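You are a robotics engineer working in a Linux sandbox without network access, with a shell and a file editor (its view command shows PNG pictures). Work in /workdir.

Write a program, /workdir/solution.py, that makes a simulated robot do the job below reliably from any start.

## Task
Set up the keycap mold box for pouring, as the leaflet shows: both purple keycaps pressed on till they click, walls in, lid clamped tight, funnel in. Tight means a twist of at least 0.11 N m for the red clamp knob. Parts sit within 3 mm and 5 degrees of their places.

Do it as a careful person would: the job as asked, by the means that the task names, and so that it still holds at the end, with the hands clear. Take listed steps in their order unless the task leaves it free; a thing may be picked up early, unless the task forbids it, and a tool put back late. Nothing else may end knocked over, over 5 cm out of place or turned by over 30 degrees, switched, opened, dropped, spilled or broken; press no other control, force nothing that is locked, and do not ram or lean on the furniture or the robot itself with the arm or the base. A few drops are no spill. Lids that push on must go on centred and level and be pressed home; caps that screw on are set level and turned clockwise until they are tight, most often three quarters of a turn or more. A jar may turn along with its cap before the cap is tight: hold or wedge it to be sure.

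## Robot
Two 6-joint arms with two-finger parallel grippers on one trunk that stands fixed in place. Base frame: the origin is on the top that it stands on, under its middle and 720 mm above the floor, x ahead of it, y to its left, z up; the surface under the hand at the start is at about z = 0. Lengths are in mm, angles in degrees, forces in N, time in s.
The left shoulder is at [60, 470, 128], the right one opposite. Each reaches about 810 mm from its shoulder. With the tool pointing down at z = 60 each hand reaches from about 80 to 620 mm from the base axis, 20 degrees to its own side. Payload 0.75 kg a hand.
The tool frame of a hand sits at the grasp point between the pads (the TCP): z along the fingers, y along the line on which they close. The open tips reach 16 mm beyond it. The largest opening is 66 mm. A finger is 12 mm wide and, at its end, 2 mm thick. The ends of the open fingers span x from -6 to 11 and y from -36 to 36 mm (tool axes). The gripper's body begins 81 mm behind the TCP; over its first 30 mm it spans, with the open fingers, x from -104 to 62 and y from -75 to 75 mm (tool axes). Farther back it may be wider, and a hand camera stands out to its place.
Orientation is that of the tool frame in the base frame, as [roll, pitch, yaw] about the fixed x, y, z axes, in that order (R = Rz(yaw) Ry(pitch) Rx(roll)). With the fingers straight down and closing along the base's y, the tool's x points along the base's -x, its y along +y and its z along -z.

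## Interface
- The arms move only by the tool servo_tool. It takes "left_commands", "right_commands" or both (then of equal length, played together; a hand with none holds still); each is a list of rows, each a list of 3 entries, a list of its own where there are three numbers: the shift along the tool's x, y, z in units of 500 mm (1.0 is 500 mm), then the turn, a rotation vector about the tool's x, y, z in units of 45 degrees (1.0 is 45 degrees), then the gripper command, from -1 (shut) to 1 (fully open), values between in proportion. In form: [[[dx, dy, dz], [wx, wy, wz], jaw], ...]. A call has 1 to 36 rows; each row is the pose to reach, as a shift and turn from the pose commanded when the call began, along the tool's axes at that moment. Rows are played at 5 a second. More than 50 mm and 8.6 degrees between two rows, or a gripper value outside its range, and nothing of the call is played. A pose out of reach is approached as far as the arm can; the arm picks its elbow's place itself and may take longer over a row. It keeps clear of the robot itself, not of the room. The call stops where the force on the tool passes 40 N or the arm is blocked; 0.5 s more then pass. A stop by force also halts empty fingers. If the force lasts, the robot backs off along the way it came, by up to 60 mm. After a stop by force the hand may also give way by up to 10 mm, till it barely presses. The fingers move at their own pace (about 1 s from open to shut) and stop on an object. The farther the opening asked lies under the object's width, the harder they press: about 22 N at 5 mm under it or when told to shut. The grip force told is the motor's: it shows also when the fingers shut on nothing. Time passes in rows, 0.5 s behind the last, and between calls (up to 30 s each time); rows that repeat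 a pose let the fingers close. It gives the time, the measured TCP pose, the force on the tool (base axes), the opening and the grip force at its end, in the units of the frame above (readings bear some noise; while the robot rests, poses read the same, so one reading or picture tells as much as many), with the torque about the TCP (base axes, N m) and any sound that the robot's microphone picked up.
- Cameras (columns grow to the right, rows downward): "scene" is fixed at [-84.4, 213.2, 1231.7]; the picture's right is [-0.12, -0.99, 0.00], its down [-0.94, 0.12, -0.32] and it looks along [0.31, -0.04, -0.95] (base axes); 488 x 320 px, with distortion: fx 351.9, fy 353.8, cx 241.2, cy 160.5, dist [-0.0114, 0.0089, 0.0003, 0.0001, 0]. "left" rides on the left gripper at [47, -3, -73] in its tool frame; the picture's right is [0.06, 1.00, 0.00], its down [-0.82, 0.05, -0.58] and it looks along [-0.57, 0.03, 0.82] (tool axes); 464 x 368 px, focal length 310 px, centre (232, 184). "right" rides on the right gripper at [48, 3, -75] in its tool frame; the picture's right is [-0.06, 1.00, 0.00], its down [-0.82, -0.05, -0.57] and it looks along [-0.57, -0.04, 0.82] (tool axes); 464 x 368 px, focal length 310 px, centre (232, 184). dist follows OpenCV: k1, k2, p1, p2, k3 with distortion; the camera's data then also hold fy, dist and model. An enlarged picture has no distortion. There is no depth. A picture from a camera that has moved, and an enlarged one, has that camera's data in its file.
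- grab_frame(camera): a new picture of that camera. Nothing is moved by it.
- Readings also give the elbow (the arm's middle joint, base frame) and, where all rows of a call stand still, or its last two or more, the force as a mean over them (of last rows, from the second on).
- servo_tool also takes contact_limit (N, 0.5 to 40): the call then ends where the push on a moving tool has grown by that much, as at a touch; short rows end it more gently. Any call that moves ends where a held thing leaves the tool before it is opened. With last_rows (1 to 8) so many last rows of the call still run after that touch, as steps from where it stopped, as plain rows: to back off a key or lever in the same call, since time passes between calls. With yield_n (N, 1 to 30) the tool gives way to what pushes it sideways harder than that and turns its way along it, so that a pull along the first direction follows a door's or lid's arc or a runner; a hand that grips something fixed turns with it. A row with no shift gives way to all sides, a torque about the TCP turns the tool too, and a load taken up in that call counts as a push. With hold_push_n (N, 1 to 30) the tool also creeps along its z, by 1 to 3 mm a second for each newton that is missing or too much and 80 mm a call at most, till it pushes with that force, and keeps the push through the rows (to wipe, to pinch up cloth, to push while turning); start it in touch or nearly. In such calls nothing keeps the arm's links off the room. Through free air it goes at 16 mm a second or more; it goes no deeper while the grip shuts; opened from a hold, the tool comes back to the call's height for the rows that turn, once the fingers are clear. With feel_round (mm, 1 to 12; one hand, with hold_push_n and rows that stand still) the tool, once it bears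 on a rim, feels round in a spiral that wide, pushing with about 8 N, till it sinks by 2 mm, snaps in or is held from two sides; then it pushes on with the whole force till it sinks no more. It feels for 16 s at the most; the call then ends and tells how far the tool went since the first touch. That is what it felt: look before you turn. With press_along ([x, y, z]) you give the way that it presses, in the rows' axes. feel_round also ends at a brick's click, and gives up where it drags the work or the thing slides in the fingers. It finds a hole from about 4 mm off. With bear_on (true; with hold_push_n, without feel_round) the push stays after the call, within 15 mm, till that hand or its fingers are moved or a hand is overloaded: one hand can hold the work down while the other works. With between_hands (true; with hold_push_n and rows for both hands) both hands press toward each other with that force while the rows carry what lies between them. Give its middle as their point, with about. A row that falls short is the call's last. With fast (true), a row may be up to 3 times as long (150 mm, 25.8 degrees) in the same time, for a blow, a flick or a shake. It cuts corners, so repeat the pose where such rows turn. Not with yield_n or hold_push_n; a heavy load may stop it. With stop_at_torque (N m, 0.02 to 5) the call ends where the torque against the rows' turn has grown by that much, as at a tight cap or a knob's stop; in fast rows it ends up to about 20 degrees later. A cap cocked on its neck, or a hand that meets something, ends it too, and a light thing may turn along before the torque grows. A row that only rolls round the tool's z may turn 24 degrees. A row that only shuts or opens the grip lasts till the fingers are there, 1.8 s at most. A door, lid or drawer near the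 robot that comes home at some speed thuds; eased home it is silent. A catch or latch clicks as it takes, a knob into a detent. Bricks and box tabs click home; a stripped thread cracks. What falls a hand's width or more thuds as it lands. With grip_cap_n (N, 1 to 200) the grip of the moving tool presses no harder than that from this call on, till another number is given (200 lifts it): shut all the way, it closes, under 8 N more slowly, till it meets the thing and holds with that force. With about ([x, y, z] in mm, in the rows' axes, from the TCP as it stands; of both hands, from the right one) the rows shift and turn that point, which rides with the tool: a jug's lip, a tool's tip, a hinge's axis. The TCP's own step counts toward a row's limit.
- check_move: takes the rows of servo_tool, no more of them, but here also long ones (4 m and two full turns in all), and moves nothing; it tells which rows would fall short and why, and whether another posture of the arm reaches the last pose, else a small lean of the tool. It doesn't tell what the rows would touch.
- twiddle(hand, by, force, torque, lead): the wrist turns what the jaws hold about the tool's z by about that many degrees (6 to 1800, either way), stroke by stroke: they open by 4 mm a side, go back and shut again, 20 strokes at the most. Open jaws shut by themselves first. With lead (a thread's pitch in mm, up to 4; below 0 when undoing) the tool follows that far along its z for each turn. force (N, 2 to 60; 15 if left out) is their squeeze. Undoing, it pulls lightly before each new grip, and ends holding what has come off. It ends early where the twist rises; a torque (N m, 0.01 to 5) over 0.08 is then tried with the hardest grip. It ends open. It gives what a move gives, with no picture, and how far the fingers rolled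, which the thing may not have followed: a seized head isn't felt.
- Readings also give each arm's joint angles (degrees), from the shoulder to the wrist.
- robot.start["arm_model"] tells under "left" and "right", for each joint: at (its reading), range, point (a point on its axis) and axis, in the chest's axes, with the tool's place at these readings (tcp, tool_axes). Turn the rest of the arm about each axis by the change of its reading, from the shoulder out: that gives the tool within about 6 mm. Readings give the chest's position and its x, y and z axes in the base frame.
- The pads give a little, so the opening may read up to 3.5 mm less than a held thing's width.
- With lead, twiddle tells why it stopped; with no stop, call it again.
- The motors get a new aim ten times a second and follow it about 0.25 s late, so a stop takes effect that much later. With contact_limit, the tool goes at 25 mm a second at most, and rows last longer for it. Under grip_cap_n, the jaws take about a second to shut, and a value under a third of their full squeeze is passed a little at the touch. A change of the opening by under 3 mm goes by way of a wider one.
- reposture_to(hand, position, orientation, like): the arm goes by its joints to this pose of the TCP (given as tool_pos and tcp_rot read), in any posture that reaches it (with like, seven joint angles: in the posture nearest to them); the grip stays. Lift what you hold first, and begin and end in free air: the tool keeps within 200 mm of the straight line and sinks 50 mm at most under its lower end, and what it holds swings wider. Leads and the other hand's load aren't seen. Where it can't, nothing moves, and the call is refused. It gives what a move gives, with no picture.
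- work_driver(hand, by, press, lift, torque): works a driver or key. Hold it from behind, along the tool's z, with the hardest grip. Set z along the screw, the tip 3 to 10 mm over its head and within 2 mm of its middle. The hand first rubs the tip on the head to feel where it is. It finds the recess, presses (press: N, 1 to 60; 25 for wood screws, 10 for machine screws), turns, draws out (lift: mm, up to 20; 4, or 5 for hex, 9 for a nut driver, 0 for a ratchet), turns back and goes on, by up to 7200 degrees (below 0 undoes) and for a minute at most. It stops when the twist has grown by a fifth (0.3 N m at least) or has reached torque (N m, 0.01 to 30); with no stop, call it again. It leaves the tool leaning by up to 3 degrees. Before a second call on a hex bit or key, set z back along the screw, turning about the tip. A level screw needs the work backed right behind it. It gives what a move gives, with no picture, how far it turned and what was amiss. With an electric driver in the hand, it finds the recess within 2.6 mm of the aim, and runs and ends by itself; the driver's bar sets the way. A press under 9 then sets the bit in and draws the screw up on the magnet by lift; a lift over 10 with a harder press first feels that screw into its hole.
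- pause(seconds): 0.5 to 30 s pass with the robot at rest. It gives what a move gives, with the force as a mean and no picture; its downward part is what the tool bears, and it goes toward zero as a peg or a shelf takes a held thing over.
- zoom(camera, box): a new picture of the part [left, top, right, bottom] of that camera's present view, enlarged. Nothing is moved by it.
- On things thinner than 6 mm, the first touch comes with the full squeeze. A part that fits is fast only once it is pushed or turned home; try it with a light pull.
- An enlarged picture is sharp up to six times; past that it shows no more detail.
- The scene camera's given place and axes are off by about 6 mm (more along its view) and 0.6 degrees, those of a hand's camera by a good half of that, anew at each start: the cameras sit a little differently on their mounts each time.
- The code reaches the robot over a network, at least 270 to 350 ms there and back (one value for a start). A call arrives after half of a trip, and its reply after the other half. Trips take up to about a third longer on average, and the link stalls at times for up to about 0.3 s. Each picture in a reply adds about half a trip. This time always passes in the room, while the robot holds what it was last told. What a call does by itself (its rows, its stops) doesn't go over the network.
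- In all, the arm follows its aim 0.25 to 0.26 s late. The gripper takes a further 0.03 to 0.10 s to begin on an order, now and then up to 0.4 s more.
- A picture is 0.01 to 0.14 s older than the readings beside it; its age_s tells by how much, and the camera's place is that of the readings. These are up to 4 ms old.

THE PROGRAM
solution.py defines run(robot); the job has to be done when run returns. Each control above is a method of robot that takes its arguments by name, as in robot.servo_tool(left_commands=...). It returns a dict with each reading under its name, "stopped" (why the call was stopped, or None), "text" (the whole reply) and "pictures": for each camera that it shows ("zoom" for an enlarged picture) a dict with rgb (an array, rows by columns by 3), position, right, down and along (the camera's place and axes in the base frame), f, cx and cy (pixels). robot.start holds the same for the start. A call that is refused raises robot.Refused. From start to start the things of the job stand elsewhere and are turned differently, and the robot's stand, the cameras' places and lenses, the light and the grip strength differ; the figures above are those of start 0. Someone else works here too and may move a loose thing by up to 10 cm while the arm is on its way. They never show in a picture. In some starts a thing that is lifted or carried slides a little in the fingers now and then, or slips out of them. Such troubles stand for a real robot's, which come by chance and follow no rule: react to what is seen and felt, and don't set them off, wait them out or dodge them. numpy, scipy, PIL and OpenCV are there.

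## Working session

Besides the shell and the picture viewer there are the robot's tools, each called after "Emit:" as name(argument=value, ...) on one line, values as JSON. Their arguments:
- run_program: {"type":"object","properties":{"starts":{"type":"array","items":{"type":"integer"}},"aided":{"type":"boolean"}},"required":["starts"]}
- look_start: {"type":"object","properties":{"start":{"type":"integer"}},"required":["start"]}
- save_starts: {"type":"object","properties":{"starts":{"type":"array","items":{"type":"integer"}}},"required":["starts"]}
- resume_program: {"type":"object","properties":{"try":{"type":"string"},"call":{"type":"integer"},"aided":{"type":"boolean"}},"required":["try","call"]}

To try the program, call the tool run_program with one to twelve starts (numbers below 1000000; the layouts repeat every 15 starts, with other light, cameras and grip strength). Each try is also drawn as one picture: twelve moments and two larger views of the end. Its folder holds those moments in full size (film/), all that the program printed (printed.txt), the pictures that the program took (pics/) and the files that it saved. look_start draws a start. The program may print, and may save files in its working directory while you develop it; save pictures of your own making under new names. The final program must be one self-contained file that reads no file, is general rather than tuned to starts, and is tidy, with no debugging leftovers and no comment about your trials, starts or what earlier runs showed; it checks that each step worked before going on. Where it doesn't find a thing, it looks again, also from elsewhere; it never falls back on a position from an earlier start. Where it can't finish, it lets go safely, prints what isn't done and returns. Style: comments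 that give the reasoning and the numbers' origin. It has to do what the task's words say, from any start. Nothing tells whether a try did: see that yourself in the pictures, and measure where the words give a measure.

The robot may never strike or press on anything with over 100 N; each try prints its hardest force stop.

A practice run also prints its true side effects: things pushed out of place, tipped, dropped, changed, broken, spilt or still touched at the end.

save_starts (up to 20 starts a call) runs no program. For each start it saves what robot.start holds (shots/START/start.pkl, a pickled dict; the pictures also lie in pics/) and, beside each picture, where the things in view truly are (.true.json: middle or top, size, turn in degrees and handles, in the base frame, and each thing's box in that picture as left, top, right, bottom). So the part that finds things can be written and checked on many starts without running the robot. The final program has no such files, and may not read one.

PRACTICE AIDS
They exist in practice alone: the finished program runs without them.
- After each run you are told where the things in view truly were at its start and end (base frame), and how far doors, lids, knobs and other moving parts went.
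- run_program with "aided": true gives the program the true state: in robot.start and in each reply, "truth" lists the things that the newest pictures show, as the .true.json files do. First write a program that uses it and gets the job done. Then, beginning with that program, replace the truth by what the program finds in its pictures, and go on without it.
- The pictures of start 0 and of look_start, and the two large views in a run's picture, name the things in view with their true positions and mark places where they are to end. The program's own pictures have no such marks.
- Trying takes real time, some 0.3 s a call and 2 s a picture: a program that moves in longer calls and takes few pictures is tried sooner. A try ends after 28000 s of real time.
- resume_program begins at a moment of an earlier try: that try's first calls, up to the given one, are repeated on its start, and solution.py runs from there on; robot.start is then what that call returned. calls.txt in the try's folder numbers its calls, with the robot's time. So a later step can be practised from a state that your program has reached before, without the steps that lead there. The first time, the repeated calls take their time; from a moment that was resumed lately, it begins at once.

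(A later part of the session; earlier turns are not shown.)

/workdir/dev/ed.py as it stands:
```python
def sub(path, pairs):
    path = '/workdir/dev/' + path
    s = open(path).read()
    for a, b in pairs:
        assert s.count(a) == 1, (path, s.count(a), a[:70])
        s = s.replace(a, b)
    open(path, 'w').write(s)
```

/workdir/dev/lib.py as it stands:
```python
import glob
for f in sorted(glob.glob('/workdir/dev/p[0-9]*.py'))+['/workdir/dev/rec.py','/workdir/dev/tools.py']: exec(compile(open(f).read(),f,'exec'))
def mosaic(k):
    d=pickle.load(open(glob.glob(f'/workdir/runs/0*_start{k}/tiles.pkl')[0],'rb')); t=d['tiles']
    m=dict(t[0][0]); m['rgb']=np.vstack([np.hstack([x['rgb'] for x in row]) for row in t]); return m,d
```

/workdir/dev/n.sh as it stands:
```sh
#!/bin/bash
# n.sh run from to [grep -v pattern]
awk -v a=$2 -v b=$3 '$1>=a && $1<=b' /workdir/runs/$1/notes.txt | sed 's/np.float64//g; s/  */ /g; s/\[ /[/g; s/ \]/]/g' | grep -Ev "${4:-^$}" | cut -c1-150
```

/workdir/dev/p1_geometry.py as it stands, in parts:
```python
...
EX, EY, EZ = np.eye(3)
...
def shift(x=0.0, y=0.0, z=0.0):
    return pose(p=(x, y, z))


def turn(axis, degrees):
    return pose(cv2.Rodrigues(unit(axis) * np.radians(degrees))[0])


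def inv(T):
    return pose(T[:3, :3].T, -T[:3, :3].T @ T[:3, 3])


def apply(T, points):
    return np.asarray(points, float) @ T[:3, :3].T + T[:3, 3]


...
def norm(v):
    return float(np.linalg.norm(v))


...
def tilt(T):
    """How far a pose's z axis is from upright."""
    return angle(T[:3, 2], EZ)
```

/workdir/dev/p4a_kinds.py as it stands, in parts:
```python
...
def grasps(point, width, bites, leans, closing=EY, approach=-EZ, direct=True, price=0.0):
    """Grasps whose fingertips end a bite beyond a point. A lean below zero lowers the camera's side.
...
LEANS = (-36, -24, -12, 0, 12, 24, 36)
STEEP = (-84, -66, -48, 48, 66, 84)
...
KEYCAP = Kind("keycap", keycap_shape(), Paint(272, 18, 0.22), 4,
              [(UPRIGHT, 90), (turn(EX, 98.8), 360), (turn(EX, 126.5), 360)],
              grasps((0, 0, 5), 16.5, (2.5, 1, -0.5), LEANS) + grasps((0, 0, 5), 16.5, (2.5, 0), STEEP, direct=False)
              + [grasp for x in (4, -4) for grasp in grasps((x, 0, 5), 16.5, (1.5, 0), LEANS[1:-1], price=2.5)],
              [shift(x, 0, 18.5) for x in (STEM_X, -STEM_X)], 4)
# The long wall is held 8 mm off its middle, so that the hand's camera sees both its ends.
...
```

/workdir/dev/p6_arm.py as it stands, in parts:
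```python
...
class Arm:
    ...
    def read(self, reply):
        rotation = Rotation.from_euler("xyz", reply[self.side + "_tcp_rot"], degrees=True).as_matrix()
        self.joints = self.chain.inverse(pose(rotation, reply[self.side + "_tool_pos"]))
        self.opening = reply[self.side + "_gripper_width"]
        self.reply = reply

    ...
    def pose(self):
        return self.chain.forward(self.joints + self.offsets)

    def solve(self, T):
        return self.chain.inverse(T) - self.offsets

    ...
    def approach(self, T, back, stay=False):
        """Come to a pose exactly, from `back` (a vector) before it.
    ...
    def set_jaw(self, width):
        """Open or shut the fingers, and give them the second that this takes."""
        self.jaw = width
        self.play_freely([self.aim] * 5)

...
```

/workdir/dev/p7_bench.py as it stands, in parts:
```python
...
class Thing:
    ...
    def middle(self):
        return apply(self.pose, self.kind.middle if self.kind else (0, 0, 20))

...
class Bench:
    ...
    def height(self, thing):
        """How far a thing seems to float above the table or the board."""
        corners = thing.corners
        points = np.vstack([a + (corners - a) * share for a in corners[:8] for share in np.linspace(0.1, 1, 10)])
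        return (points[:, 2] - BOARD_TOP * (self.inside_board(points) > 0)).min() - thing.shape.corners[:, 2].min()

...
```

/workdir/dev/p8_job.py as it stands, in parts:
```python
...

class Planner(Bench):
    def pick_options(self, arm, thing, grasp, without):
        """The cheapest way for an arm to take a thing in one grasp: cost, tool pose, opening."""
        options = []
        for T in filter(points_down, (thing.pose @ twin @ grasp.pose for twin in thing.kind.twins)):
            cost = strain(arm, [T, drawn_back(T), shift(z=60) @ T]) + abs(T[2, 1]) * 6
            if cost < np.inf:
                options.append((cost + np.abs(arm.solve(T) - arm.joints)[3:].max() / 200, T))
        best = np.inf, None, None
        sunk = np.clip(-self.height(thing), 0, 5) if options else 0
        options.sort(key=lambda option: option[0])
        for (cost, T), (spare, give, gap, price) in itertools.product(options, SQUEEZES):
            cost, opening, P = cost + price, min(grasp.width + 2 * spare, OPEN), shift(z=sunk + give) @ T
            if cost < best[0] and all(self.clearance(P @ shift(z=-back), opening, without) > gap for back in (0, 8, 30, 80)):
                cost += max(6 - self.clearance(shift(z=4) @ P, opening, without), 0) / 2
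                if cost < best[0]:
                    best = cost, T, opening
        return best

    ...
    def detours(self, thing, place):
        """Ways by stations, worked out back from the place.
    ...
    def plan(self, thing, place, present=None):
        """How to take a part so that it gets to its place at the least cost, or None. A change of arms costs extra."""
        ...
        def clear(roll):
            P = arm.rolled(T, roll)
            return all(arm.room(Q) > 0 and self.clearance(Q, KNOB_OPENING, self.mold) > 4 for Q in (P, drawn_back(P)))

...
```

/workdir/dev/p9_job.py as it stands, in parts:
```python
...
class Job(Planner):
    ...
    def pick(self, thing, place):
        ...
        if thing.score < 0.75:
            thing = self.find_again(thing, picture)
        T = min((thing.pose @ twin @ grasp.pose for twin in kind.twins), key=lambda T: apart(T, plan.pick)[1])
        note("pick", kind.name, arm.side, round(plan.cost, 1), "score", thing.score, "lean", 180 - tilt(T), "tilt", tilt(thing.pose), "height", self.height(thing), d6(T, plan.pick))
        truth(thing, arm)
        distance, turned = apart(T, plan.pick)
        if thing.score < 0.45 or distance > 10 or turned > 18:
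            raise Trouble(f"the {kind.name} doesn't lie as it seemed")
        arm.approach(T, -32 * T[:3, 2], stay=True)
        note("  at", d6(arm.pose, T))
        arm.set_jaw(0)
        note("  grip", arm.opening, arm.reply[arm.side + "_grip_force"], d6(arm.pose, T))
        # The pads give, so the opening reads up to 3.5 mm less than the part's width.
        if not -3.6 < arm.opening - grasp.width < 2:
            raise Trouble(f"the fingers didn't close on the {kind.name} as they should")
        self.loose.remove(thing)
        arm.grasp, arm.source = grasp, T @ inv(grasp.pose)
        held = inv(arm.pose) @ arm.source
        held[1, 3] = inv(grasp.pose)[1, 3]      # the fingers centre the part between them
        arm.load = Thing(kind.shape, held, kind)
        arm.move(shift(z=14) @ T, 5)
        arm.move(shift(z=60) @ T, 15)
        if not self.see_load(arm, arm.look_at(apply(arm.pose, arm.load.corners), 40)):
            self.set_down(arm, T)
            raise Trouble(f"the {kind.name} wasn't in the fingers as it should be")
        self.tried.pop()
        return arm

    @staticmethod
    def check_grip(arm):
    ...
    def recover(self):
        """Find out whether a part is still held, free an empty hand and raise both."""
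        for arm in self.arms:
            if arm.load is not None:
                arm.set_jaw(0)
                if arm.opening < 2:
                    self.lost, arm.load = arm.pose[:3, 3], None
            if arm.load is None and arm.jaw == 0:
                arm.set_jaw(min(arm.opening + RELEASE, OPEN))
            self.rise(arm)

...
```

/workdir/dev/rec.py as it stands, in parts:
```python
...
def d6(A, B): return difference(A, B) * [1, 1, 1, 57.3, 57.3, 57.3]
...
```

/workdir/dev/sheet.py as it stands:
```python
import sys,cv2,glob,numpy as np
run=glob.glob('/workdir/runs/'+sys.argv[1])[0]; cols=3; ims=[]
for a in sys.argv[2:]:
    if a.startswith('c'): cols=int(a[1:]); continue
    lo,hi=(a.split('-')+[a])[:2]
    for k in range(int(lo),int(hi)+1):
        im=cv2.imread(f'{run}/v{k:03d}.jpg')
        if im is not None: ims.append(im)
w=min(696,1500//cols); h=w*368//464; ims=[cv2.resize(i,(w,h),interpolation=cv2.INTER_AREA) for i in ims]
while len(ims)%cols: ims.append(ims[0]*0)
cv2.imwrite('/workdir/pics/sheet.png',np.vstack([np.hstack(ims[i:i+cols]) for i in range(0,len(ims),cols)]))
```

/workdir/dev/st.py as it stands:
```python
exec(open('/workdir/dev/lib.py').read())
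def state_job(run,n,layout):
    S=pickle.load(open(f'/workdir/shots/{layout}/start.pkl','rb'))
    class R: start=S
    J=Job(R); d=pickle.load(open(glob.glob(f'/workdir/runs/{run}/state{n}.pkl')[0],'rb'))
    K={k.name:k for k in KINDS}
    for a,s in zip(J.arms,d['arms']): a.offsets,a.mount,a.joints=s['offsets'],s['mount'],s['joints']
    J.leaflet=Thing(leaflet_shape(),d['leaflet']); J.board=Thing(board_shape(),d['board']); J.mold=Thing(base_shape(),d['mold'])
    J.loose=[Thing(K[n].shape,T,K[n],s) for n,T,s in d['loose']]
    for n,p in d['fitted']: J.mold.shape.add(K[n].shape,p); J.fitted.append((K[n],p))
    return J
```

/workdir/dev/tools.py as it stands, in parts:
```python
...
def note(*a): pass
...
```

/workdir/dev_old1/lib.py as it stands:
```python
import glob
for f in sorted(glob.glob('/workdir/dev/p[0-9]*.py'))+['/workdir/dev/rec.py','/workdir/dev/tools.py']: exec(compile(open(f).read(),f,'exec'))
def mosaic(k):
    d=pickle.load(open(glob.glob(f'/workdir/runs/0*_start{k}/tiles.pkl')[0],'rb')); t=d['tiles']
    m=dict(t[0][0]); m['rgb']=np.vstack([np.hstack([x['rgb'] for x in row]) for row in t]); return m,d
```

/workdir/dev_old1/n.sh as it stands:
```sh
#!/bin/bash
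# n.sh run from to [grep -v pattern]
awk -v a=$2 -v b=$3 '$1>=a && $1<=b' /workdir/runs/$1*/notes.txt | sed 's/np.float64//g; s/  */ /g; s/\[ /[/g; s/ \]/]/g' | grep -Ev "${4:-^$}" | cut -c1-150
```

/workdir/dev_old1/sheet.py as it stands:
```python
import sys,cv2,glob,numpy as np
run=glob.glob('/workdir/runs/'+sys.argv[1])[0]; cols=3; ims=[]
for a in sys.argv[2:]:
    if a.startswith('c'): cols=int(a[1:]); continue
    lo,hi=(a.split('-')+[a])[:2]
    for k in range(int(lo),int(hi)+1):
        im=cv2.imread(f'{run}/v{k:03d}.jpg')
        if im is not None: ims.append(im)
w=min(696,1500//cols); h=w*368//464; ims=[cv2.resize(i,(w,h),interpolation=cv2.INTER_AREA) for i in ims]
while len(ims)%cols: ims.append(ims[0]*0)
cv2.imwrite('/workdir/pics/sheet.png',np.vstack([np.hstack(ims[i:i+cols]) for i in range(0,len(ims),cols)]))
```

View /workdir/pics/sheet.png

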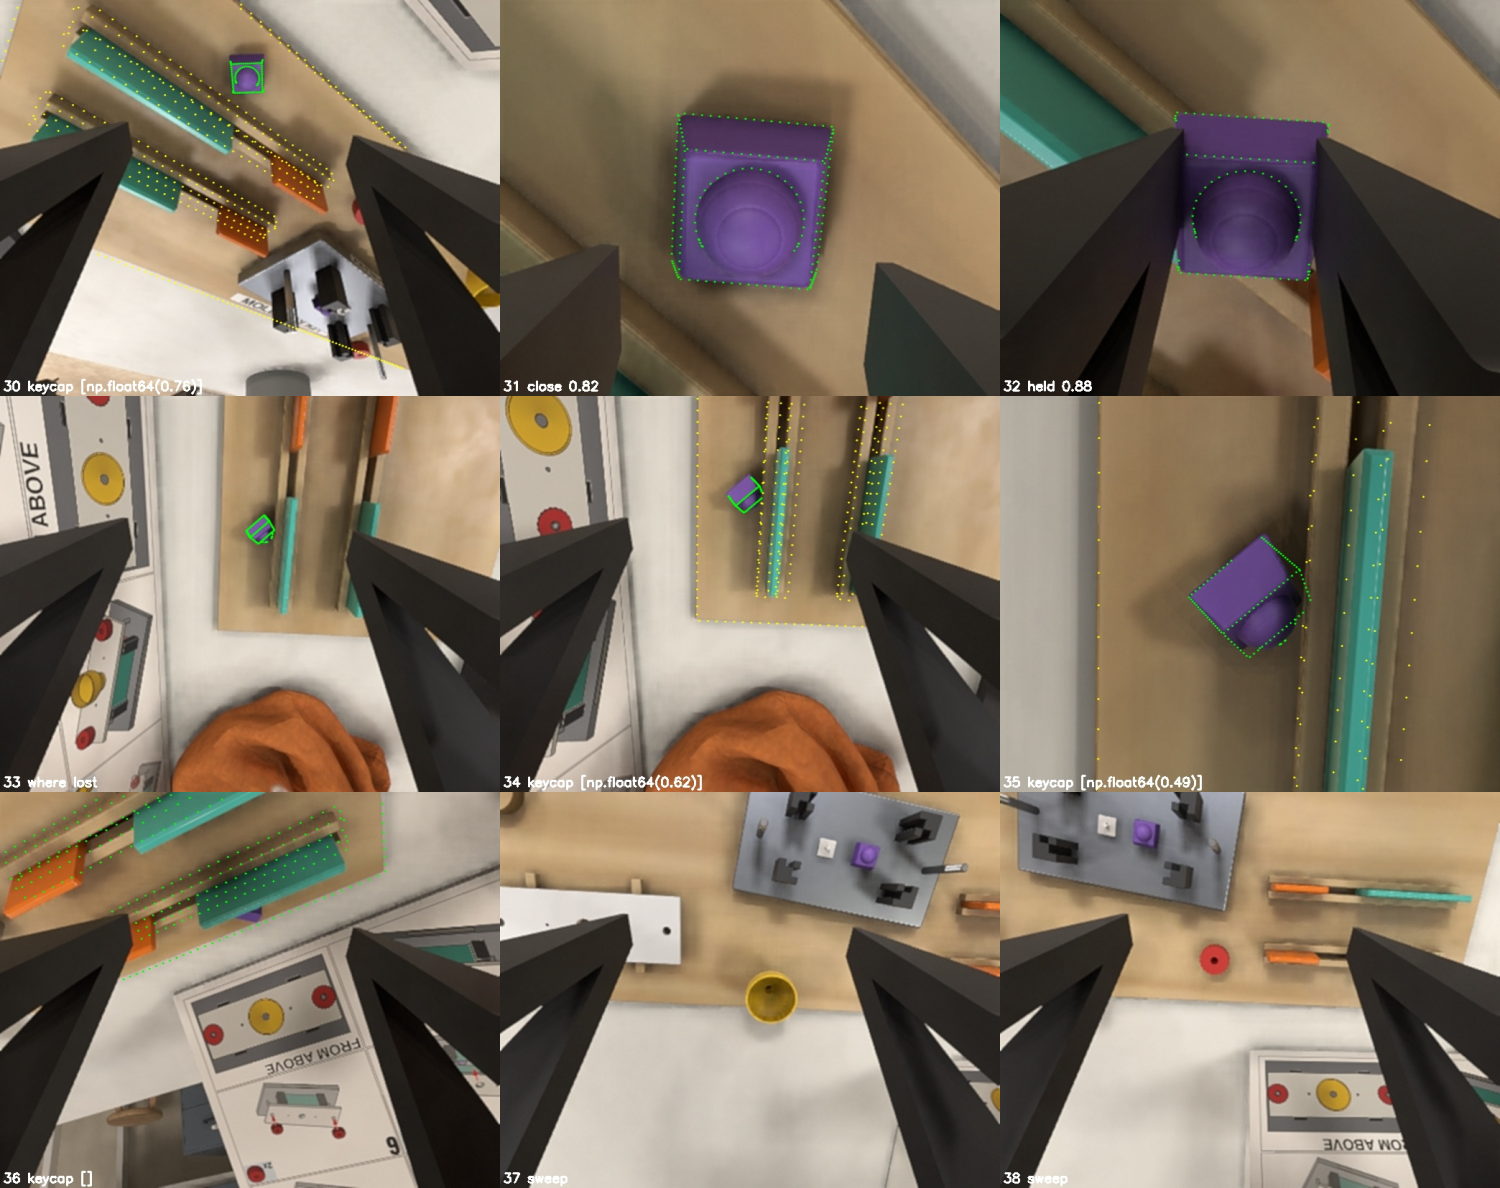

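```bash
cd /workdir && dev/n.sh 018_start11 394 425 "free|level|leaning"; echo; dev/n.sh 018_start13 334 362 "free|level|leaning"; echo; dev/n.sh 018_start8 412 440 "free|level|leaning"; echo;  dev/n.sh 018_start8 172 215 "XX"; echo; dev/n.sh 018_start11 760 800 "free|level|leaning"; grep -h "survey" runs/018_start{8,11,13}/notes.txt | sed 's/np.float64//g'
```

```text
394 v104 knob [(0.83)]
398 v105 close 0.00
398 v106 knob []
398 TROUBLE the knob isn't where it was
402 v107 knob [(0.83)]
406 v108 close 0.96
406 pick knob left 0.3 score 0.96 lean 0.04 tilt 0.04 height -0.05 [-0.66 -0.27 0.09 0.05 0.05 -0.91]
406 TRUE [358.0, 64.0, 14.0] 99.0 0 est-true [-0.31 -0.17 -0.35]
412 at [-1.14 -0.04 0.54 0.21 0.29 -0.11]
413 grip 24.4 32.9 [-0.14 -0.44 0.55 0.09 -0.05 -0.22]
416 in hand 0.9 202 [-0.49 0.13 0.69 -0.03 0.08 -0.] opening 24.4
416 v109 held 0.90
416 TRUE rel [111.97 253.62 71.] yaw 203.0 tilt 0 base [139.0, 233.0, 37.0] -104.0 3 est rel [-111.07 -254.48 64.9]
418 in hand 0.84 204 [-0.33 0.12 0.5 0.06 0.05 -0.] opening 24.4
418 slid? 0.92 197 [-0.83 0.15 1.49 -0.05 0.29 0.]
418 v110 held 0.84
418 TRUE rel [-65.48 2.22 95.] yaw 108.0 tilt 3 base [139.0, 233.0, 37.0] -104.0 3 est rel [67.39 -4.19 90.53]
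418 v111 located 0.90
424 in hand 0.87 205 [-0.38 0.15 0.52 0.04 0.03 -0.] opening 24.4
424 v112 held 0.87
424 TRUE rel [-68.15 0.53 79.] yaw 108.0 tilt 2 base [139.0, 233.0, 37.0] -104.0 3 est rel [68.39 -1.34 75.32]
424 v113 located 0.87
424 lined up [1.65 14.19]

334 v087 knob [(0.85)]
338 v088 close 0.00
338 v089 knob []
338 TROUBLE the knob isn't where it was
342 v090 knob [(0.83)]
346 v091 close 0.92
346 pick knob left 1.2 score 0.92 lean 12.01 tilt 0.02 height -0.09 [-0.48 0.22 -0.03 0. 0.01 5.92]
346 TRUE [226.0, -96.0, 14.0] -149.0 0 est-true [-4.93 0.33 -0.39]
352 at [2.57 0.37 1.88 -0.17 -0.08 0.07]
353 grip 24.7 25.1 [2.88 0.28 2.36 -0.17 -0.18 0.1]
356 in hand 0.75 221 [-0.9 -0.01 0.42 -0.07 0.65 0.06] opening 24.7
356 slid? 0.94 210 [-3.12 0.11 3.35 -0.09 -0.83 0.07]
356 v092 held 0.94
356 TRUE rel [236.01 58.65 69.] yaw -64.0 tilt 1 base [148.0, 135.0, 37.0] -85.0 6 est rel [-238.92 -60.97 59.56]
358 in hand 0.98 208 [0.07 0.04 0.08 -0.02 0.02 0.01] opening 24.7
358 v093 held 0.98
358 TRUE rel [-68.35 -1.05 97.] yaw 213.0 tilt 7 base [148.0, 135.0, 37.0] -85.0 6 est rel [68.93 -2.77 92.97]
358 v094 located 0.95

413 v109 knob [(0.92)]
417 v110 close 0.00
417 v111 knob []
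417 TROUBLE the knob isn't where it was
429 v112 knob [(0.9)]
433 v113 close 0.94
433 pick knob right 2.8 score 0.94 lean 24.0 tilt 0.0 height 0.01 [-0.11 0.36 0.05 0.05 -0. 2.99]
433 TRUE [122.0, -227.0, 7.0] -35.0 0 est-true [-7.47 2.9 -0.29]
439 at [0.05 -0.12 0.07 -0.17 0. 0.13]
440 grip 23.8 31.3 [0.06 -0.12 0.15 -0.11 -0.12 -0.14]

175 located 0.88 1613 [0.22 0.06 0. 0.25 -0.18 0.06] free 0.88 
175 v050 located 0.88
175 in place 0.78 235 [-0.02 0.35 0.03 -0.77 -0.13 0.18]
175 v051 after
175 ===== long wall
177 v052 long wall [(0.63)]
178 v053 long wall [(0.66)]
178 free 0.91 290 [0.26 0.96 -2.57 2.92 -0.09 0.24] tilt 19.37 z 9.43
178 level 7.0 0.66 [-2.14 9.34 -5.02 21.69 4.48 0.74] z 6.98
182 free 0.76 270 [-2.65 -2.39 0.2 -3.09 4.69 -0.78] tilt 21.9 z 9.64
182 level 7.0 0.87 [-2.59 0.88 -2.55 18.76 4.77 0.76] z 6.88
182 v054 close 0.87
182 pick long wall left 1.2 score 0.87 lean 0.02 tilt 0.02 height -0.13 [0.56 -11.61 -1.97 18.76 4.77 0.76]
182 TRUE [335.0, 370.0, 24.0] -90.0 0 est-true [-6.61 3. -0.12]
182 TROUBLE the long wall doesn't lie as it seemed
187 v055 long wall []
187 TROUBLE the long wall isn't where it was
190 v056 long wall [(0.47)]
191 v057 long wall [(0.55)]
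191 free 0.89 330 [-0.07 1.37 1.67 1.74 -0.11 0.1] tilt 1.26 z 6.63
191 level 7.0 0.87 [-0.31 1.64 1.93 2.54 0.48 0.15] z 6.9
191 leaning 0.88 [-0.09 1.58 2.28 1.93 -0.16 0.12] tilt 1.16
195 free 0.91 330 [-0.1 -0.36 -0.17 -0.77 -0.37 -0.1] tilt 1.1 z 6.73
195 level 7.0 0.84 [-0.34 -0.13 0.08 -0.03 0.07 -0.11] z 6.98
195 leaning 0.88 [-0.12 -0.18 0.27 -0.58 -0.4 -0.09] tilt 0.97
195 v058 close 0.84
195 pick long wall left 0.6 score 0.84 lean 0.24 tilt 0.24 height -0.15 [-0.28 -0.11 0.08 -0.03 0.07 -0.11]
195 TRUE [335.0, 370.0, 24.0] -90.0 0 est-true [-6.42 3.41 -0.02]
201 at [-0.25 -0.48 -0.01 -0.34 -0.04 0.19]
202 grip 3.9 31.2 [0.08 0.22 0.02 -0.23 -0.03 0.2]
205 in hand 0.89 258 [-0.13 0.12 0.32 -0.33 -0.3 -0.34] opening 3.9
205 v059 held 0.89
205 TRUE rel [-132.4 -256.89 79.] yaw -260.0 tilt 0 base [160.0, 140.0, 38.0] 170.0 3 est rel [-133.81 -258.96 67.8]
207 in hand 0.85 259 [-0.11 0.15 0.23 -0.32 -0.23 -0.44] opening 3.9
207 v060 held 0.85
207 TRUE rel [-0.58 -25.49 103.] yaw -181.0 tilt 4 base [160.0, 140.0, 38.0] 170.0 3 est rel [-4.17 -25.52 102.08]
207 located 0.85 1313 [-0.1 -0. 0.02 0.04 0.21 -0.06] free 0.85 
207 v061 located 0.85
213 in hand 0.85 258 [-0.1 0.15 0.3 -0.33 -0.2 -0.42] opening 3.9
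213 v062 held 0.85
213 TRUE rel [2.2 -23.98 68.] yaw -180.0 tilt 3 base [160.0, 140.0, 38.0] 170.0 3 est rel [0.4 -24.26 67.53]
213 located 0.82 1196 [0.1 -0.12 -0.03 0.07 -0.08 -0.04] free 0.83 
213 v063 located 0.82
213 lined up [0.75 36.53]
214 down 31.0 0.0 False [1.09 31.73] [0.1, -1.4, 4.6]
215 down 29.0 0.0 False [0.85 29.23] [0.4, -2.3, 3.7]

761 in hand 0.53 478 [0.52 0.01 0.33 0. 1.18 0.18] opening 40.8
761 slid? 0.77 475 [1.15 0.01 -0.17 -0.03 3.02 0.1]
761 v164 held 0.77
761 TRUE rel [1.92 0.55 107.] yaw 264.0 tilt 5 base [140.0, 232.0, 37.0] -106.0 3 est rel [1.03 -1.95 106.46]
761 v165 located 0.41
773 mold sought 0.92 [1.28 2.19 -6.68 -0.63 -0.14 0.96]
775 v166 located 0.71
775 TROUBLE the mold wasn't where it had been
778 in hand 0.77 475 [0.07 0.03 -0.07 -0.02 0.03 0.06] opening 40.8
778 slid? 0.77 472 [0. 0.04 0.07 -0. -0.02 0.08]
778 v167 held 0.77
778 TRUE rel [-0.41 -2.2 107.] yaw 264.0 tilt 3 base [140.0, 232.0, 37.0] -106.0 3 est rel [1.47 0.68 106.24]
778 v168 located 0.69
784 in hand 0.74 477 [0.15 0.05 -0.18 -0.02 0.06 0.08] opening 40.8
784 slid? 0.75 478 [0.34 0.08 -0.48 -0.06 0.19 0.12]
784 v169 held 0.74
784 TRUE rel [1.92 0.55 79.] yaw 264.0 tilt 2 base [140.0, 232.0, 37.0] -106.0 3 est rel [-0.23 -1. 78.64]
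784 v170 located 0.67
784 lined up [1.54 14.97]
790 in hand 0.75 477 [0.18 0.06 -0.22 -0.03 0.08 0.11] opening 40.8
790 slid? 0.75 478 [0.44 0.05 -0.61 -0.05 0.25 0.11]
790 v171 held 0.75
790 TRUE rel [2.2 -0.41 80.] yaw 264.0 tilt 2 base [140.0, 232.0, 37.0] -106.0 3 est rel [-0.65 0.07 79.32]
790 v172 located 0.65
790 lined up [0.83 15.28]
791 down 9.0 0.0 False [0.52 10.18] [2.0, -1.4, 5.0]
792 down 7.0 0.0 False [1.09 7.83] [0.5, 0.4, 4.2]
793 down 5.0 0.0 False [1.03 5.43] [0.0, -0.6, 2.7]
794 down 3.0 0.0 False [1.07 4.12] [0.0, -1.1, 3.7]
795 down 0.0 0.0 False [1.01 1.15] [-1.4, 0.3, 3.7]
796 down -5.0 0.0 True [1.1 -2.03] [-0.1, 0.6, 11.1]
796 TRUE rel [1.24 -0.69 62.] yaw 264.0 tilt 2 base [140.0, 232.0, 37.0] -106.0 3 est rel [-0.36 0.84 61.97]
11 survey [0.87, 0.73, 0.72] [('keycap', (0.6), 1), ('long wall', (0.53), 10), ('long wall', (0.55), 18), ('short wall', (0.52), 2), ('lid', 0.97, 1), ('knob', (0.84), 1), ('knob', (0.87), 1), ('funnel', (0.78), 3)]
14 survey [0.8, 0.74, 0.8] [('keycap', (0.67), 1), ('keycap', (0.61), 1), ('long wall', (0.55), 18), ('long wall', (0.56), 17), ('short wall', (0.55), 9), ('short wall', (0.57), 13), ('lid', 0.95, 1), ('knob', (0.86), 2), ('knob', (0.76), 1), ('funnel', (0.8), 9)]
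14 survey [0.9, 0.59, 0.88] [('keycap', (0.61), 2), ('keycap', (0.65), 2), ('long wall', (0.7), 6), ('long wall', (0.69), 5), ('short wall', (0.81), 5), ('short wall', (0.83), 5), ('lid', 0.93, 1), ('knob', (0.76), 4), ('knob', (0.73), 5), ('funnel', (0.87), 3)]
```

```bash
cd /workdir/dev && python3 - <<'E'
from ed import sub
sub('p4a_kinds.py', [
("(turn(EX, 126.5), 360)]", "(turn(EX, 131), 360)]"),
("""grasps((0, 0, 5), 16.5, (2.5, 1, -0.5), LEANS) + grasps((0, 0, 5), 16.5, (2.5, 0), STEEP, direct=False)
              + [grasp for x in (4, -4) for grasp in grasps((x, 0, 5), 16.5, (1.5, 0), LEANS[1:-1], price=2.5)],""",
"""grasps((0, 0, 5), 16.5, (2.5, 1, -0.5), LEANS)
              + [grasp for x in (4, -4) for grasp in grasps((x, 0, 5), 16.5, (2.5, 1), LEANS[1:-1], price=2.5)]
              + grasps((0, 0, 5), 16.5, (2.5, 0), STEEP + (-126, -105, 105, 126), direct=False),"""),
])
sub('p8_job.py', [
("""class Planner(Bench):
""", """class Planner(Bench):
    def __init__(self, robot):
        super().__init__(robot)
        self.failed = []        # the poses of empty hands at which taking a part went wrong

    def setbacks(self, T):
        \"\"\"How often it went wrong at this spot with the camera on this side. Something may hide the part from there.\"\"\"
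        return sum(T[:3, 0] @ F[:3, 0] > 0.3 and norm(apply(inv(F), T[:3, 3])[:2]) < 30 for F in self.failed)

"""),
("""options.append((cost + np.abs(arm.solve(T) - arm.joints)[3:].max() / 200, T))""",
 """options.append((cost + np.abs(arm.solve(T) - arm.joints)[3:].max() / 200 + 6 * self.setbacks(T), T))"""),
])
sub('p9_job.py', [
("""        arm.approach(T, -32 * T[:3, 2], stay=True)
        note("  at", d6(arm.pose, T))
        arm.set_jaw(0)
        note("  grip", arm.opening, arm.reply[arm.side + "_grip_force"], d6(arm.pose, T))
""", """        for deeper in (0, 2.5):
            arm.approach(T @ shift(z=deeper), -32 * T[:3, 2], stay=True)
            note("  at", d6(arm.pose, T))
            arm.set_jaw(0)
            note("  grip", arm.opening, arm.reply[arm.side + "_grip_force"], d6(arm.pose, T))
            # A keycap narrows upward, so under 15.6 mm the fingers hold it so high up that it slips out easily.
            if deeper or kind is not KEYCAP or not 11 < arm.opening < 15.6:
                break
            arm.set_jaw(plan.opening)
"""),
("""        self.tried.pop()
        return arm
""", """        self.tried.pop()
        self.failed.clear()
        return arm
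"""),
("""            if arm.load is None and arm.jaw == 0:
""", """            else:
                self.failed.append(arm.pose)
            if arm.load is None and arm.jaw == 0:
"""),
])
E
cat > t20.py <<'E'
exec(open('/workdir/dev/st.py').read())
import time
for run,n,lay in (('018_start5',3,5),('018_start5',5,5)):
    J=state_job(run,n,lay)
    for th in J.loose:
        if th.kind is KEYCAP:
            t=time.time(); p=J.plan(th,KEYCAP.places[len(J.fitted)])
            print(run,n,th.middle,round(tilt(th.pose)),round(th.score,2),J.height(th), None if p is None else (round(p.cost,1),p.arm.side,p.grasp.direct,round(180-tilt(p.pick)),p.opening), round(time.time()-t))
E
OMP_NUM_THREADS=1 python3 t20.py; cd ..; dev/n.sh 018_start5 40 156 "view |^[0-9]+ v[0-9]+ gauge"
```

```text
018_start5 3 [238.05 300.09  15.49] 113 0.94 -0.052868483439606706 None 59
018_start5 5 [237.91 300.03  15.44] 114 0.93 -0.05957593875087497 None 59
40 tight travel -1.69
48 calibrated left [1.22 1.24 0.65 0.51 0.69 2.2 1.42 1.02 2.11 0.99 1.55 0.98 0.99 1.51 1.16 0.81] [array([1.03, -0.06, -0.16, -2.59, -1. , 1.27]), a
48 ===== keycap
50 v017 keycap [(0.8), (0.77)]
50 free 0.85 317 [-0.05 -0.1 -0.28 -0.45 -0.09 0.16] tilt 2.58 z 1.91
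50 level 0.0 0.85 [-0.42 -0.45 -2.13 2.12 -0.25 -0.08] z 0.06
50 level 7.0 0.84 [0.99 1.41 4.61 2.12 -0.24 -0.48] z 6.8
50 leaning 0.8 [0.73 0.93 4.39 -3.53 2.81 -0.3] tilt 6.43
54 free 0.61 336 [0.67 1.3 9.16 -9.11 -4.42 4.17] tilt 10.13 z 9.22
54 level 0.0 0.42 [1.56 2.94 -0. -0.03 0.04 4.02] z 0.06
54 level 7.0 0.39 [0.79 1.75 6.97 0.02 -0. 7.] z 7.04
54 leaning 0.74 [0.84 0.94 6.07 -16.02 1.65 4.05] tilt 16.11
54 v018 close 0.74
54 v019 keycap [(0.83)]
55 v020 keycap [(0.81)]
55 free 0.9 313 [-0.01 -0.01 0.03 -0.17 0.03 -0.02] tilt 31.25 z 5.71
55 level 0.0 0.38 [0.74 2.86 -5.63 30.93 -2.64 1.16] z 0.05
55 level 7.0 0.44 [0.02 2.07 1.25 30.99 -2.25 2.78] z 6.93
55 leaning 0.91 [0.05 0.02 -0.5 0.33 0.22 -0.02] tilt 30.77
55 pick keycap left 4.1 score 0.91 lean 32.6 tilt 30.77 height 0.51 [2.09 10.93 2.29 -30.51 4.02 2.97]
55 TRUE [178.0, 450.0, 11.0] 83.0 28 est-true [4.79 1.25 0.51]
55 TROUBLE the keycap doesn't lie as it seemed
59 v021 keycap [(0.69)]
60 v022 keycap [(0.83)]
60 free 0.89 353 [-0.01 -0.01 -0.14 0.04 -0.04 0.04] tilt 0.89 z 1.36
60 level 0.0 0.9 [-0.16 -0.11 -1.15 0.28 0.75 -0.01] z 0.34
60 leaning 0.9 [-0.08 -0.07 -1.12 0.46 -0.46 0.09] tilt 1.3
64 free 0.9 345 [0. 0.09 0.7 -0.47 -0.51 -0.27] tilt 0.74 z 1.04
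64 level 0.0 0.89 [-0.05 0.08 0.09 -0.1 0.04 -0.35] z 0.43
64 leaning 0.89 [-0.04 0.07 0.17 -0.73 -0.32 -0.3] tilt 0.82
64 v023 close 0.89
64 pick keycap left 3.7 score 0.89 lean 24.04 tilt 0.1 height 0.41 [0. 0.08 0.07 -0.1 0.04 -0.35]
64 TRUE [183.0, 504.0, 8.0] 135.0 0 est-true [5.34 1.73 -0.2]
70 at [0.32 0.52 0.75 0.1 -0.03 -0.03]
71 grip 16.0 33.0 [0.43 0.62 0.75 0.23 0.08 0.29]
74 in hand 0.88 242 [0.75 0.17 -0.43 -0.45 0.57 0.8] opening 15.9
74 v024 held 0.88
74 TRUE rel [-334.34 -6.59 64.] yaw 231.0 tilt 0 base [142.0, 171.0, 37.0] -98.0 6 est rel [335.01 0.19 63.33]
76 in hand 0.84 235 [0.5 0.2 0.05 -0.05 0.04 0.53] opening 15.9
76 slid? 0.89 234 [0.29 0.2 0.66 -0.12 1.52 0.79]
76 v025 held 0.84
76 TRUE rel [-15.27 0.88 94.] yaw 90.0 tilt 6 base [142.0, 171.0, 37.0] -98.0 6 est rel [14.43 -6.5 93.53]
76 located 0.88 861 [-0.02 -0.29 -0.17 -0.22 -0.18 -0.18] free 0.89 
76 v026 located 0.88
82 in hand 0.81 235 [0.53 0.23 0.02 -0.07 0.07 0.44] opening 15.9
82 slid? 0.86 234 [0.88 0.29 -0.18 -0.07 1.78 -0.14]
82 v027 held 0.81
82 TRUE rel [-16.26 0.74 34.] yaw 90.0 tilt 7 base [142.0, 171.0, 37.0] -98.0 6 est rel [16.15 -0.43 33.35]
82 located 0.81 796 [-0.17 0.14 -0.34 0.08 0.01 0.04] free 0.81 
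82 v028 located 0.81
82 lined up [1.34 7.77]
88 in hand 0.81 235 [0.53 0.23 0.03 -0.06 0.07 0.41] opening 15.9
88 slid? 0.85 233 [0.65 0.29 0.49 -0.05 2.76 -0.4]
88 v029 held 0.81
88 TRUE rel [-15.98 -1.24 33.] yaw 90.0 tilt 6 base [142.0, 171.0, 37.0] -98.0 6 est rel [15.87 1.47 33.48]
88 located 0.8 855 [0. 0.14 -0.11 0. -0.08 0.01] free 0.8 
88 v030 located 0.80
88 lined up [1.62 7.71]
94 in hand 0.85 235 [0.52 0.21 0.03 -0.04 0.06 0.4] opening 15.9
94 slid? 0.85 235 [0.73 0.25 -0.09 -0.02 1.15 0.15]
94 v031 held 0.85
94 TRUE rel [-15.98 -1.24 33.] yaw 90.0 tilt 6 base [142.0, 171.0, 37.0] -98.0 6 est rel [15.31 0.47 33.45]
94 located 0.81 843 [0.18 -0.19 0.01 -0.02 0.04 -0.02] free 0.81 
94 v032 located 0.81
94 lined up [0.86 7.59]
95 HEARD snap
95 down -3 0.0 True [0.51 -0.24] [-1.6, -0.8, 13.0]
95 TRUE rel [-15.27 0.88 26.] yaw 90.0 tilt 6 base [142.0, 171.0, 37.0] -98.0 6 est rel [14.7 -0.38 25.64]
101 located 0.85 1033 [-0.27 0.06 0.38 -0.23 0.16 -0.04] free 0.89 
101 v033 located 0.85
101 in place 0.98 353 [0.23 0.02 -1.41 0.61 0.04 -0.19]
101 v034 after
101 ===== keycap
103 v035 keycap [(0.7)]
104 v036 keycap [(0.77)]
104 free 0.91 345 [-0. -0.02 -0.04 -0.04 0.01 0.02] tilt 28.89 z 4.96
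104 level 0.0 0.51 [-0.2 -0.67 -4.91 28.66 -3.24 -0.66] z 0.08
104 level 7.0 0.49 [0.35 3.52 1.84 28.66 -3.05 0.26] z 6.84
104 leaning 0.91 [-0.02 -0.27 -0.47 -0.11 0.01 0.04] tilt 28.95
108 free 0.84 301 [-0.14 -0.83 -1.17 -1.64 5.26 -2.96] tilt 31.63 z 3.36
108 level 0.0 0.49 [0.31 -0.22 -3.92 28.79 -2.99 0.36] z 0.61
108 level 7.0 0.44 [0.07 3.73 2.48 28.81 -2.67 1.83] z 7.01
108 leaning 0.87 [-0.08 0.68 1.27 0.45 0.31 -0.16] tilt 28.54
108 v037 close 0.87
108 pick keycap left 9.7 score 0.87 lean 30.83 tilt 28.54 height 1.5 [0.04 0.52 1.3 0.45 0.31 -0.16]
108 TRUE [178.0, 450.0, 11.0] 83.0 28 est-true [4.96 1.12 1.28]
114 at [0.27 0.4 0.04 0.09 -0.08 0.13]
115 grip 14.8 32.8 [0.26 0.6 0.14 0.09 -0.08 0.23]
118 in hand 0.78 231 [-0.12 0.12 0.17 -0.54 -0.12 0.57] opening 14.8
118 slid? 0.79 234 [-0.01 0.18 -0.25 -0.65 -1.53 0.39]
118 v038 held 0.78
118 TRUE rel [-281.16 -4.17 68.] yaw 182.0 tilt 25 base [142.0, 171.0, 37.0] -98.0 6 est rel [280.89 -2.26 69.19]
119 HEARD thud
119 STOP stopped in row 13 (left hand): the held thing left the tool; the commanded pose is now the measured one
119 TROUBLE the left arm was stopped on its way (stopped in row 13 (left hand): the held thing left the tool; the commanded pose is now the measured o
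134 v039 where lost
136 v040 keycap [(0.72)]
137 v041 keycap [(0.82)]
137 free 0.97 210 [-0. -0. 0.23 0.05 0.06 0.02] tilt 131.13 z 18.19
137 level 7.0 0.83 [0.15 -0.46 0.43 4.15 2.03 0.47] z 18.38
137 leaning 0.97 [-0. -0.01 0.74 0.24 0.12 0.02] tilt 130.93
139 v042 keycap [(0.32)]
140 v043 keycap [(0.28)]
140 free 0.63 284 [0.67 1.15 0.92 -0.43 -0.25 0.43] tilt 130.15 z 21.26
140 level 7.0 0.51 [-1.41 -2.24 -2.17 2.31 2.88 -2.83] z 18.17
140 leaning 0.54 [-1.17 -1.98 -1.54 0.44 0.41 -0.83] tilt 129.11
143 v044 keycap [(0.75)]
144 v045 keycap [(0.82)]
144 free 0.95 144 [0.01 -0.53 0.4 0.64 -0.75 -0.99] tilt 114.34 z 17.93
144 level 7.0 0.79 [0.23 -0.72 0.53 -12.94 5.27 8.6] z 18.06
144 leaning 0.94 [0.03 -1.2 0.88 1.69 -0.71 -1.02] tilt 113.28
144 TROUBLE no grasp takes the keycap to its place
146 v046 keycap [(0.73)]
147 v047 keycap [(0.83)]
147 free 0.97 210 [0. 0. 0.34 0.08 0.03 0.01] tilt 131.23 z 18.16
147 level 7.0 0.83 [0.15 -0.47 0.54 4.26 2.04 0.42] z 18.35
147 leaning 0.98 [-0. 0. 0.89 0.26 0.14 0.03] tilt 131.02
149 v048 keycap [(0.36)]
150 v049 keycap [(0.26)]
150 free 0.6 285 [2.89 4.41 3.81 -1.95 0.58 3.63] tilt 127.97 z 19.83
150 level 7.0 0.5 [1.55 2.28 2.06 -1.18 3.02 1.33] z 18.08
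150 leaning 0.58 [1.96 2.82 2.54 -1.46 1.04 3.14] tilt 127.37
153 v050 keycap [(0.77)]
154 v051 keycap [(0.79)]
154 free 0.95 144 [0. -0.55 0.5 -0.53 -1.19 -1.29] tilt 116.45 z 17.93
154 level 7.0 0.8 [0.27 -0.63 0.61 -11.99 4.38 7.97] z 18.04
154 leaning 0.94 [0.02 -1.28 1.05 0.57 -1.12 -1.14] tilt 115.35
154 TROUBLE no grasp takes the keycap to its place
156 v052 keycap [(0.73)]
```

```bash
cd /workdir && python3 dev/sheet.py 018_start5 37-45 c3
```

```text
(no output)
```

View /workdir/pics/sheet.png

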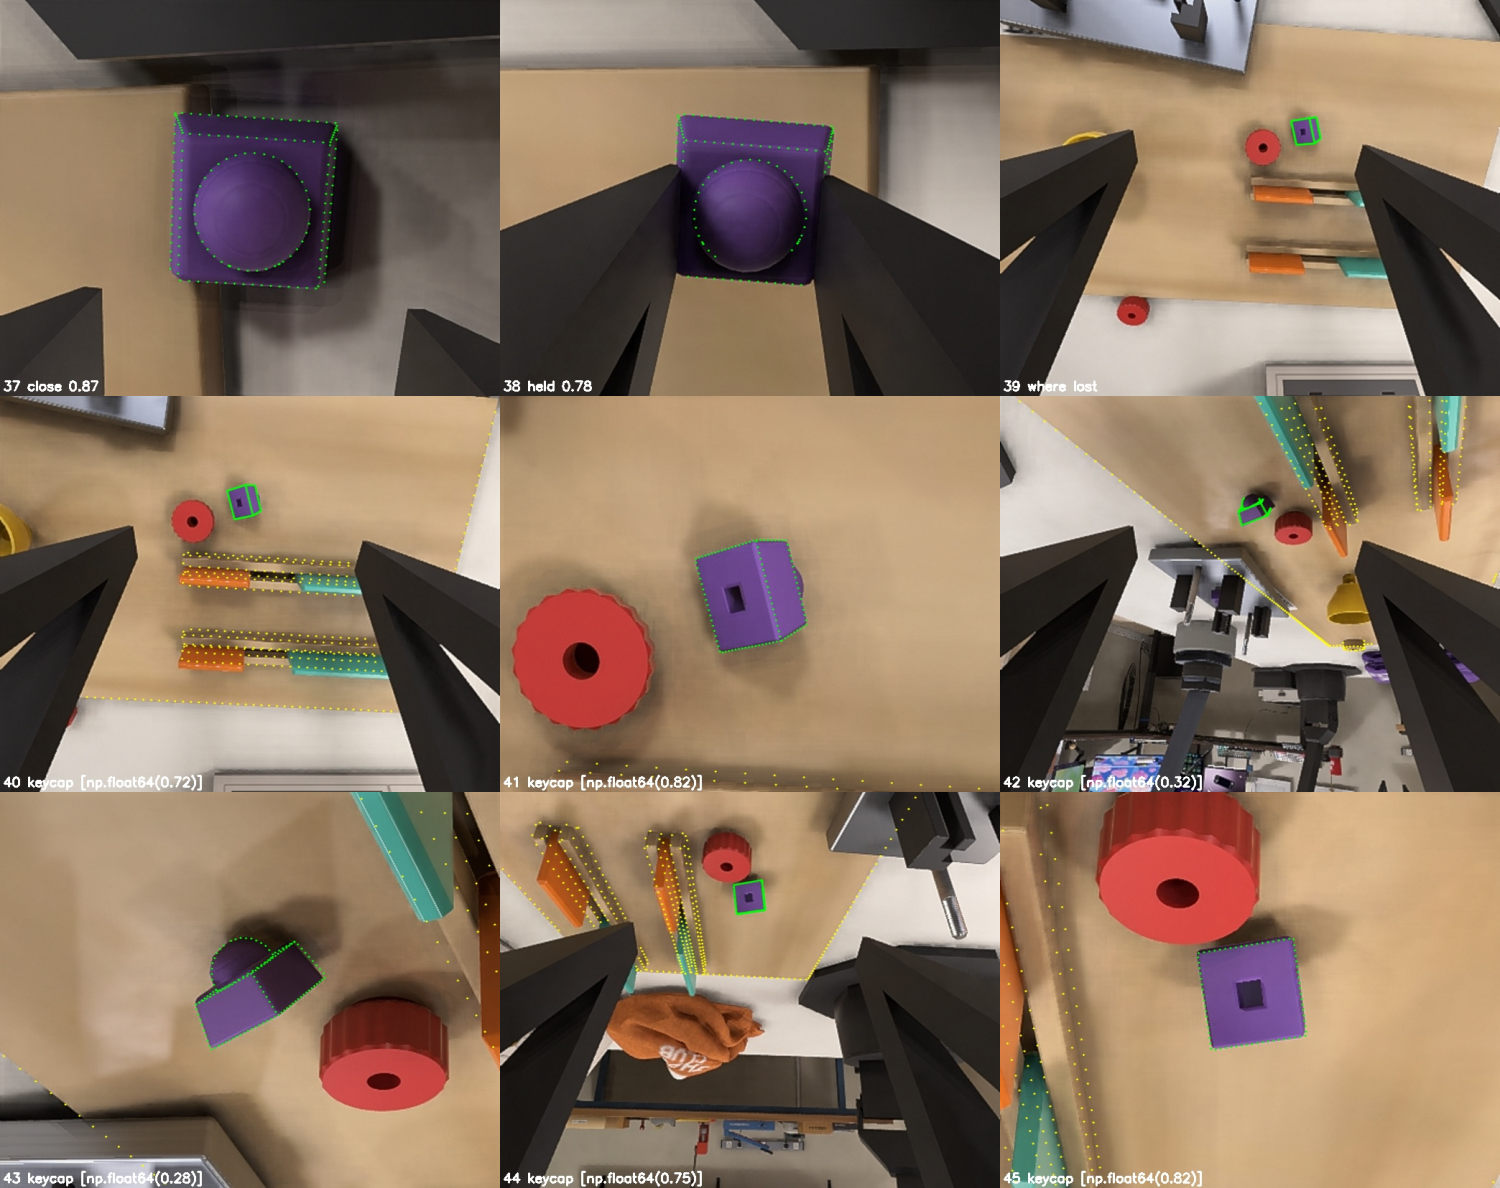

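```bash
cd /workdir/dev && cat > t20.py <<'E'
exec(open('/workdir/dev/st.py').read())
import time
J=state_job('018_start5',3,5)
th=[t for t in J.loose if t.kind is KEYCAP][0]
print([(t.kind.name,t.middle.round()) for t in J.loose])
place=KEYCAP.places[1]
holds=J.holds(KEYCAP)
def lean(g): return round(np.degrees(np.arctan2(-g.pose[0,2],-g.pose[2,2])))
for arm,g in holds:
    c=J.pick_options(arm,th,g,th)
    if c[0]<np.inf: print(arm.side,lean(g),g.direct,round(c[0],1),c[2])
t=time.time()
st,leaving,onward=J.detours(th,place); print(time.time()-t)
for s,l in zip(st,leaving): print(s.middle.round(),round(tilt(s.pose)),round(l,1),end=' | ')
print()
for (arm,g),o in zip(holds,onward):
    if not g.direct: print(arm.side,lean(g),round(o,1),end=' | ')
E
OMP_NUM_THREADS=1 python3 t20.py
```

```text
[('long wall', array([341., 376.,  20.])), ('long wall', array([276., 365.,  36.])), ('short wall', array([341., 285.,  20.])), ('short wall', array([287., 286.,  19.])), ('lid', array([318., -62.,  18.])), ('knob', array([399., 164.,  10.])), ('knob', array([252., 266.,  10.])), ('funnel', array([268., 156.,  25.])), ('keycap', array([238., 300.,  15.]))]
left 105 False 2.0 31.5
left 126 False 1.9 31.5
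left 105 False 2.0 31.5
left 126 False 1.9 31.5
62.72727680206299
[137.  43.   7.] 0 11.6 | [137.  43.   7.] 0 11.5 | [137.  43.   7.] 0 11.4 | [137.  43.   8.] 99 inf | [137.  43.   8.] 99 inf | [137.  43.   8.] 99 inf | [137.  43.   8.] 99 inf | [137.  43.   8.] 99 inf | [137.  43.   8.] 99 inf | [137.  43.   8.] 99 inf | [137.  43.   8.] 99 inf | [137.  43.   8.] 99 inf | [137.  43.   8.] 99 inf | [137.  43.   8.] 99 inf | [137.  43.   8.] 99 inf | [137.  43.   7.] 131 inf | [137.  43.   7.] 131 inf | [137.  43.   7.] 131 inf | [137.  43.   7.] 131 inf | [137.  43.   7.] 131 inf | [137.  43.   7.] 131 inf | [137.  43.   7.] 131 inf | [137.  43.   7.] 131 inf | [137.  43.   7.] 131 inf | [137.  43.   7.] 131 inf | [137.  43.   7.] 131 inf | [137.  43.   7.] 131 inf | [237.   2.  14.] 0 11.4 | [237.   2.  14.] 0 11.3 | [237.   2.  14.] 0 11.3 | [237.   2.  15.] 99 inf | [237.   2.  15.] 99 inf | [237.   2.  15.] 99 inf | [237.   2.  15.] 99 inf | [237.   2.  15.] 99 inf | [237.   2.  15.] 99 inf | [237.   2.  15.] 99 inf | [237.   2.  15.] 99 inf | [237.   2.  15.] 99 inf | [237.   2.  15.] 99 inf | [237.   2.  15.] 99 inf | [237.   2.  15.] 99 inf | [237.   2.  14.] 131 inf | [237.   2.  14.] 131 inf | [237.   2.  14.] 131 inf | [237.   2.  14.] 131 inf | [237.   2.  14.] 131 inf | [237.   2.  14.] 131 inf | [237.   2.  14.] 131 inf | [237.   2.  14.] 131 inf | [237.   2.  14.] 131 inf | [237.   2.  14.] 131 inf | [237.   2.  14.] 131 inf | [237.   2.  14.] 131 inf | [219. 323.  14.] 0 11.4 | [219. 323.  14.] 0 11.4 | [219. 323.  14.] 0 11.3 | [219. 323.  15.] 99 inf | [219. 323.  15.] 99 inf | [219. 323.  15.] 99 inf | [219. 323.  15.] 99 inf | [219. 323.  15.] 99 inf | [219. 323.  15.] 99 inf | [219. 323.  15.] 99 inf | [219. 323.  15.] 99 inf | [219. 323.  15.] 99 inf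 | [219. 323.  15.] 99 inf | [219. 323.  15.] 99 inf | [219. 323.  15.] 99 inf | [219. 323.  14.] 131 inf | [219. 323.  14.] 131 inf | [219. 323.  14.] 131 inf | [219. 323.  14.] 131 inf | [219. 323.  14.] 131 inf | [219. 323.  14.] 131 inf | [219. 323.  14.] 131 inf | [219. 323.  14.] 131 inf | [219. 323.  14.] 131 inf | [219. 323.  14.] 131 inf | [219. 323.  14.] 131 inf | [219. 323.  14.] 131 inf | 
left -84 inf | left -66 inf | left -48 25.2 | left 48 inf | left 66 inf | left 84 inf | left -126 inf | left -105 inf | left 105 inf | left 126 inf | left -84 inf | left -66 inf | left -48 17.8 | left 48 inf | left 66 inf | left 84 inf | left -126 inf | left -105 inf | left 105 inf | left 126 inf | right -84 inf | right -66 inf | right -48 24.4 | right 48 inf | right 66 inf | right 84 inf | right -126 inf | right -105 inf | right 105 inf | right 126 inf | right -84 inf | right -66 inf | right -48 17.1 | right 48 inf | right 66 inf | right 84 inf | right -126 inf | right -105 inf | right 105 inf | right 126 inf | 
```

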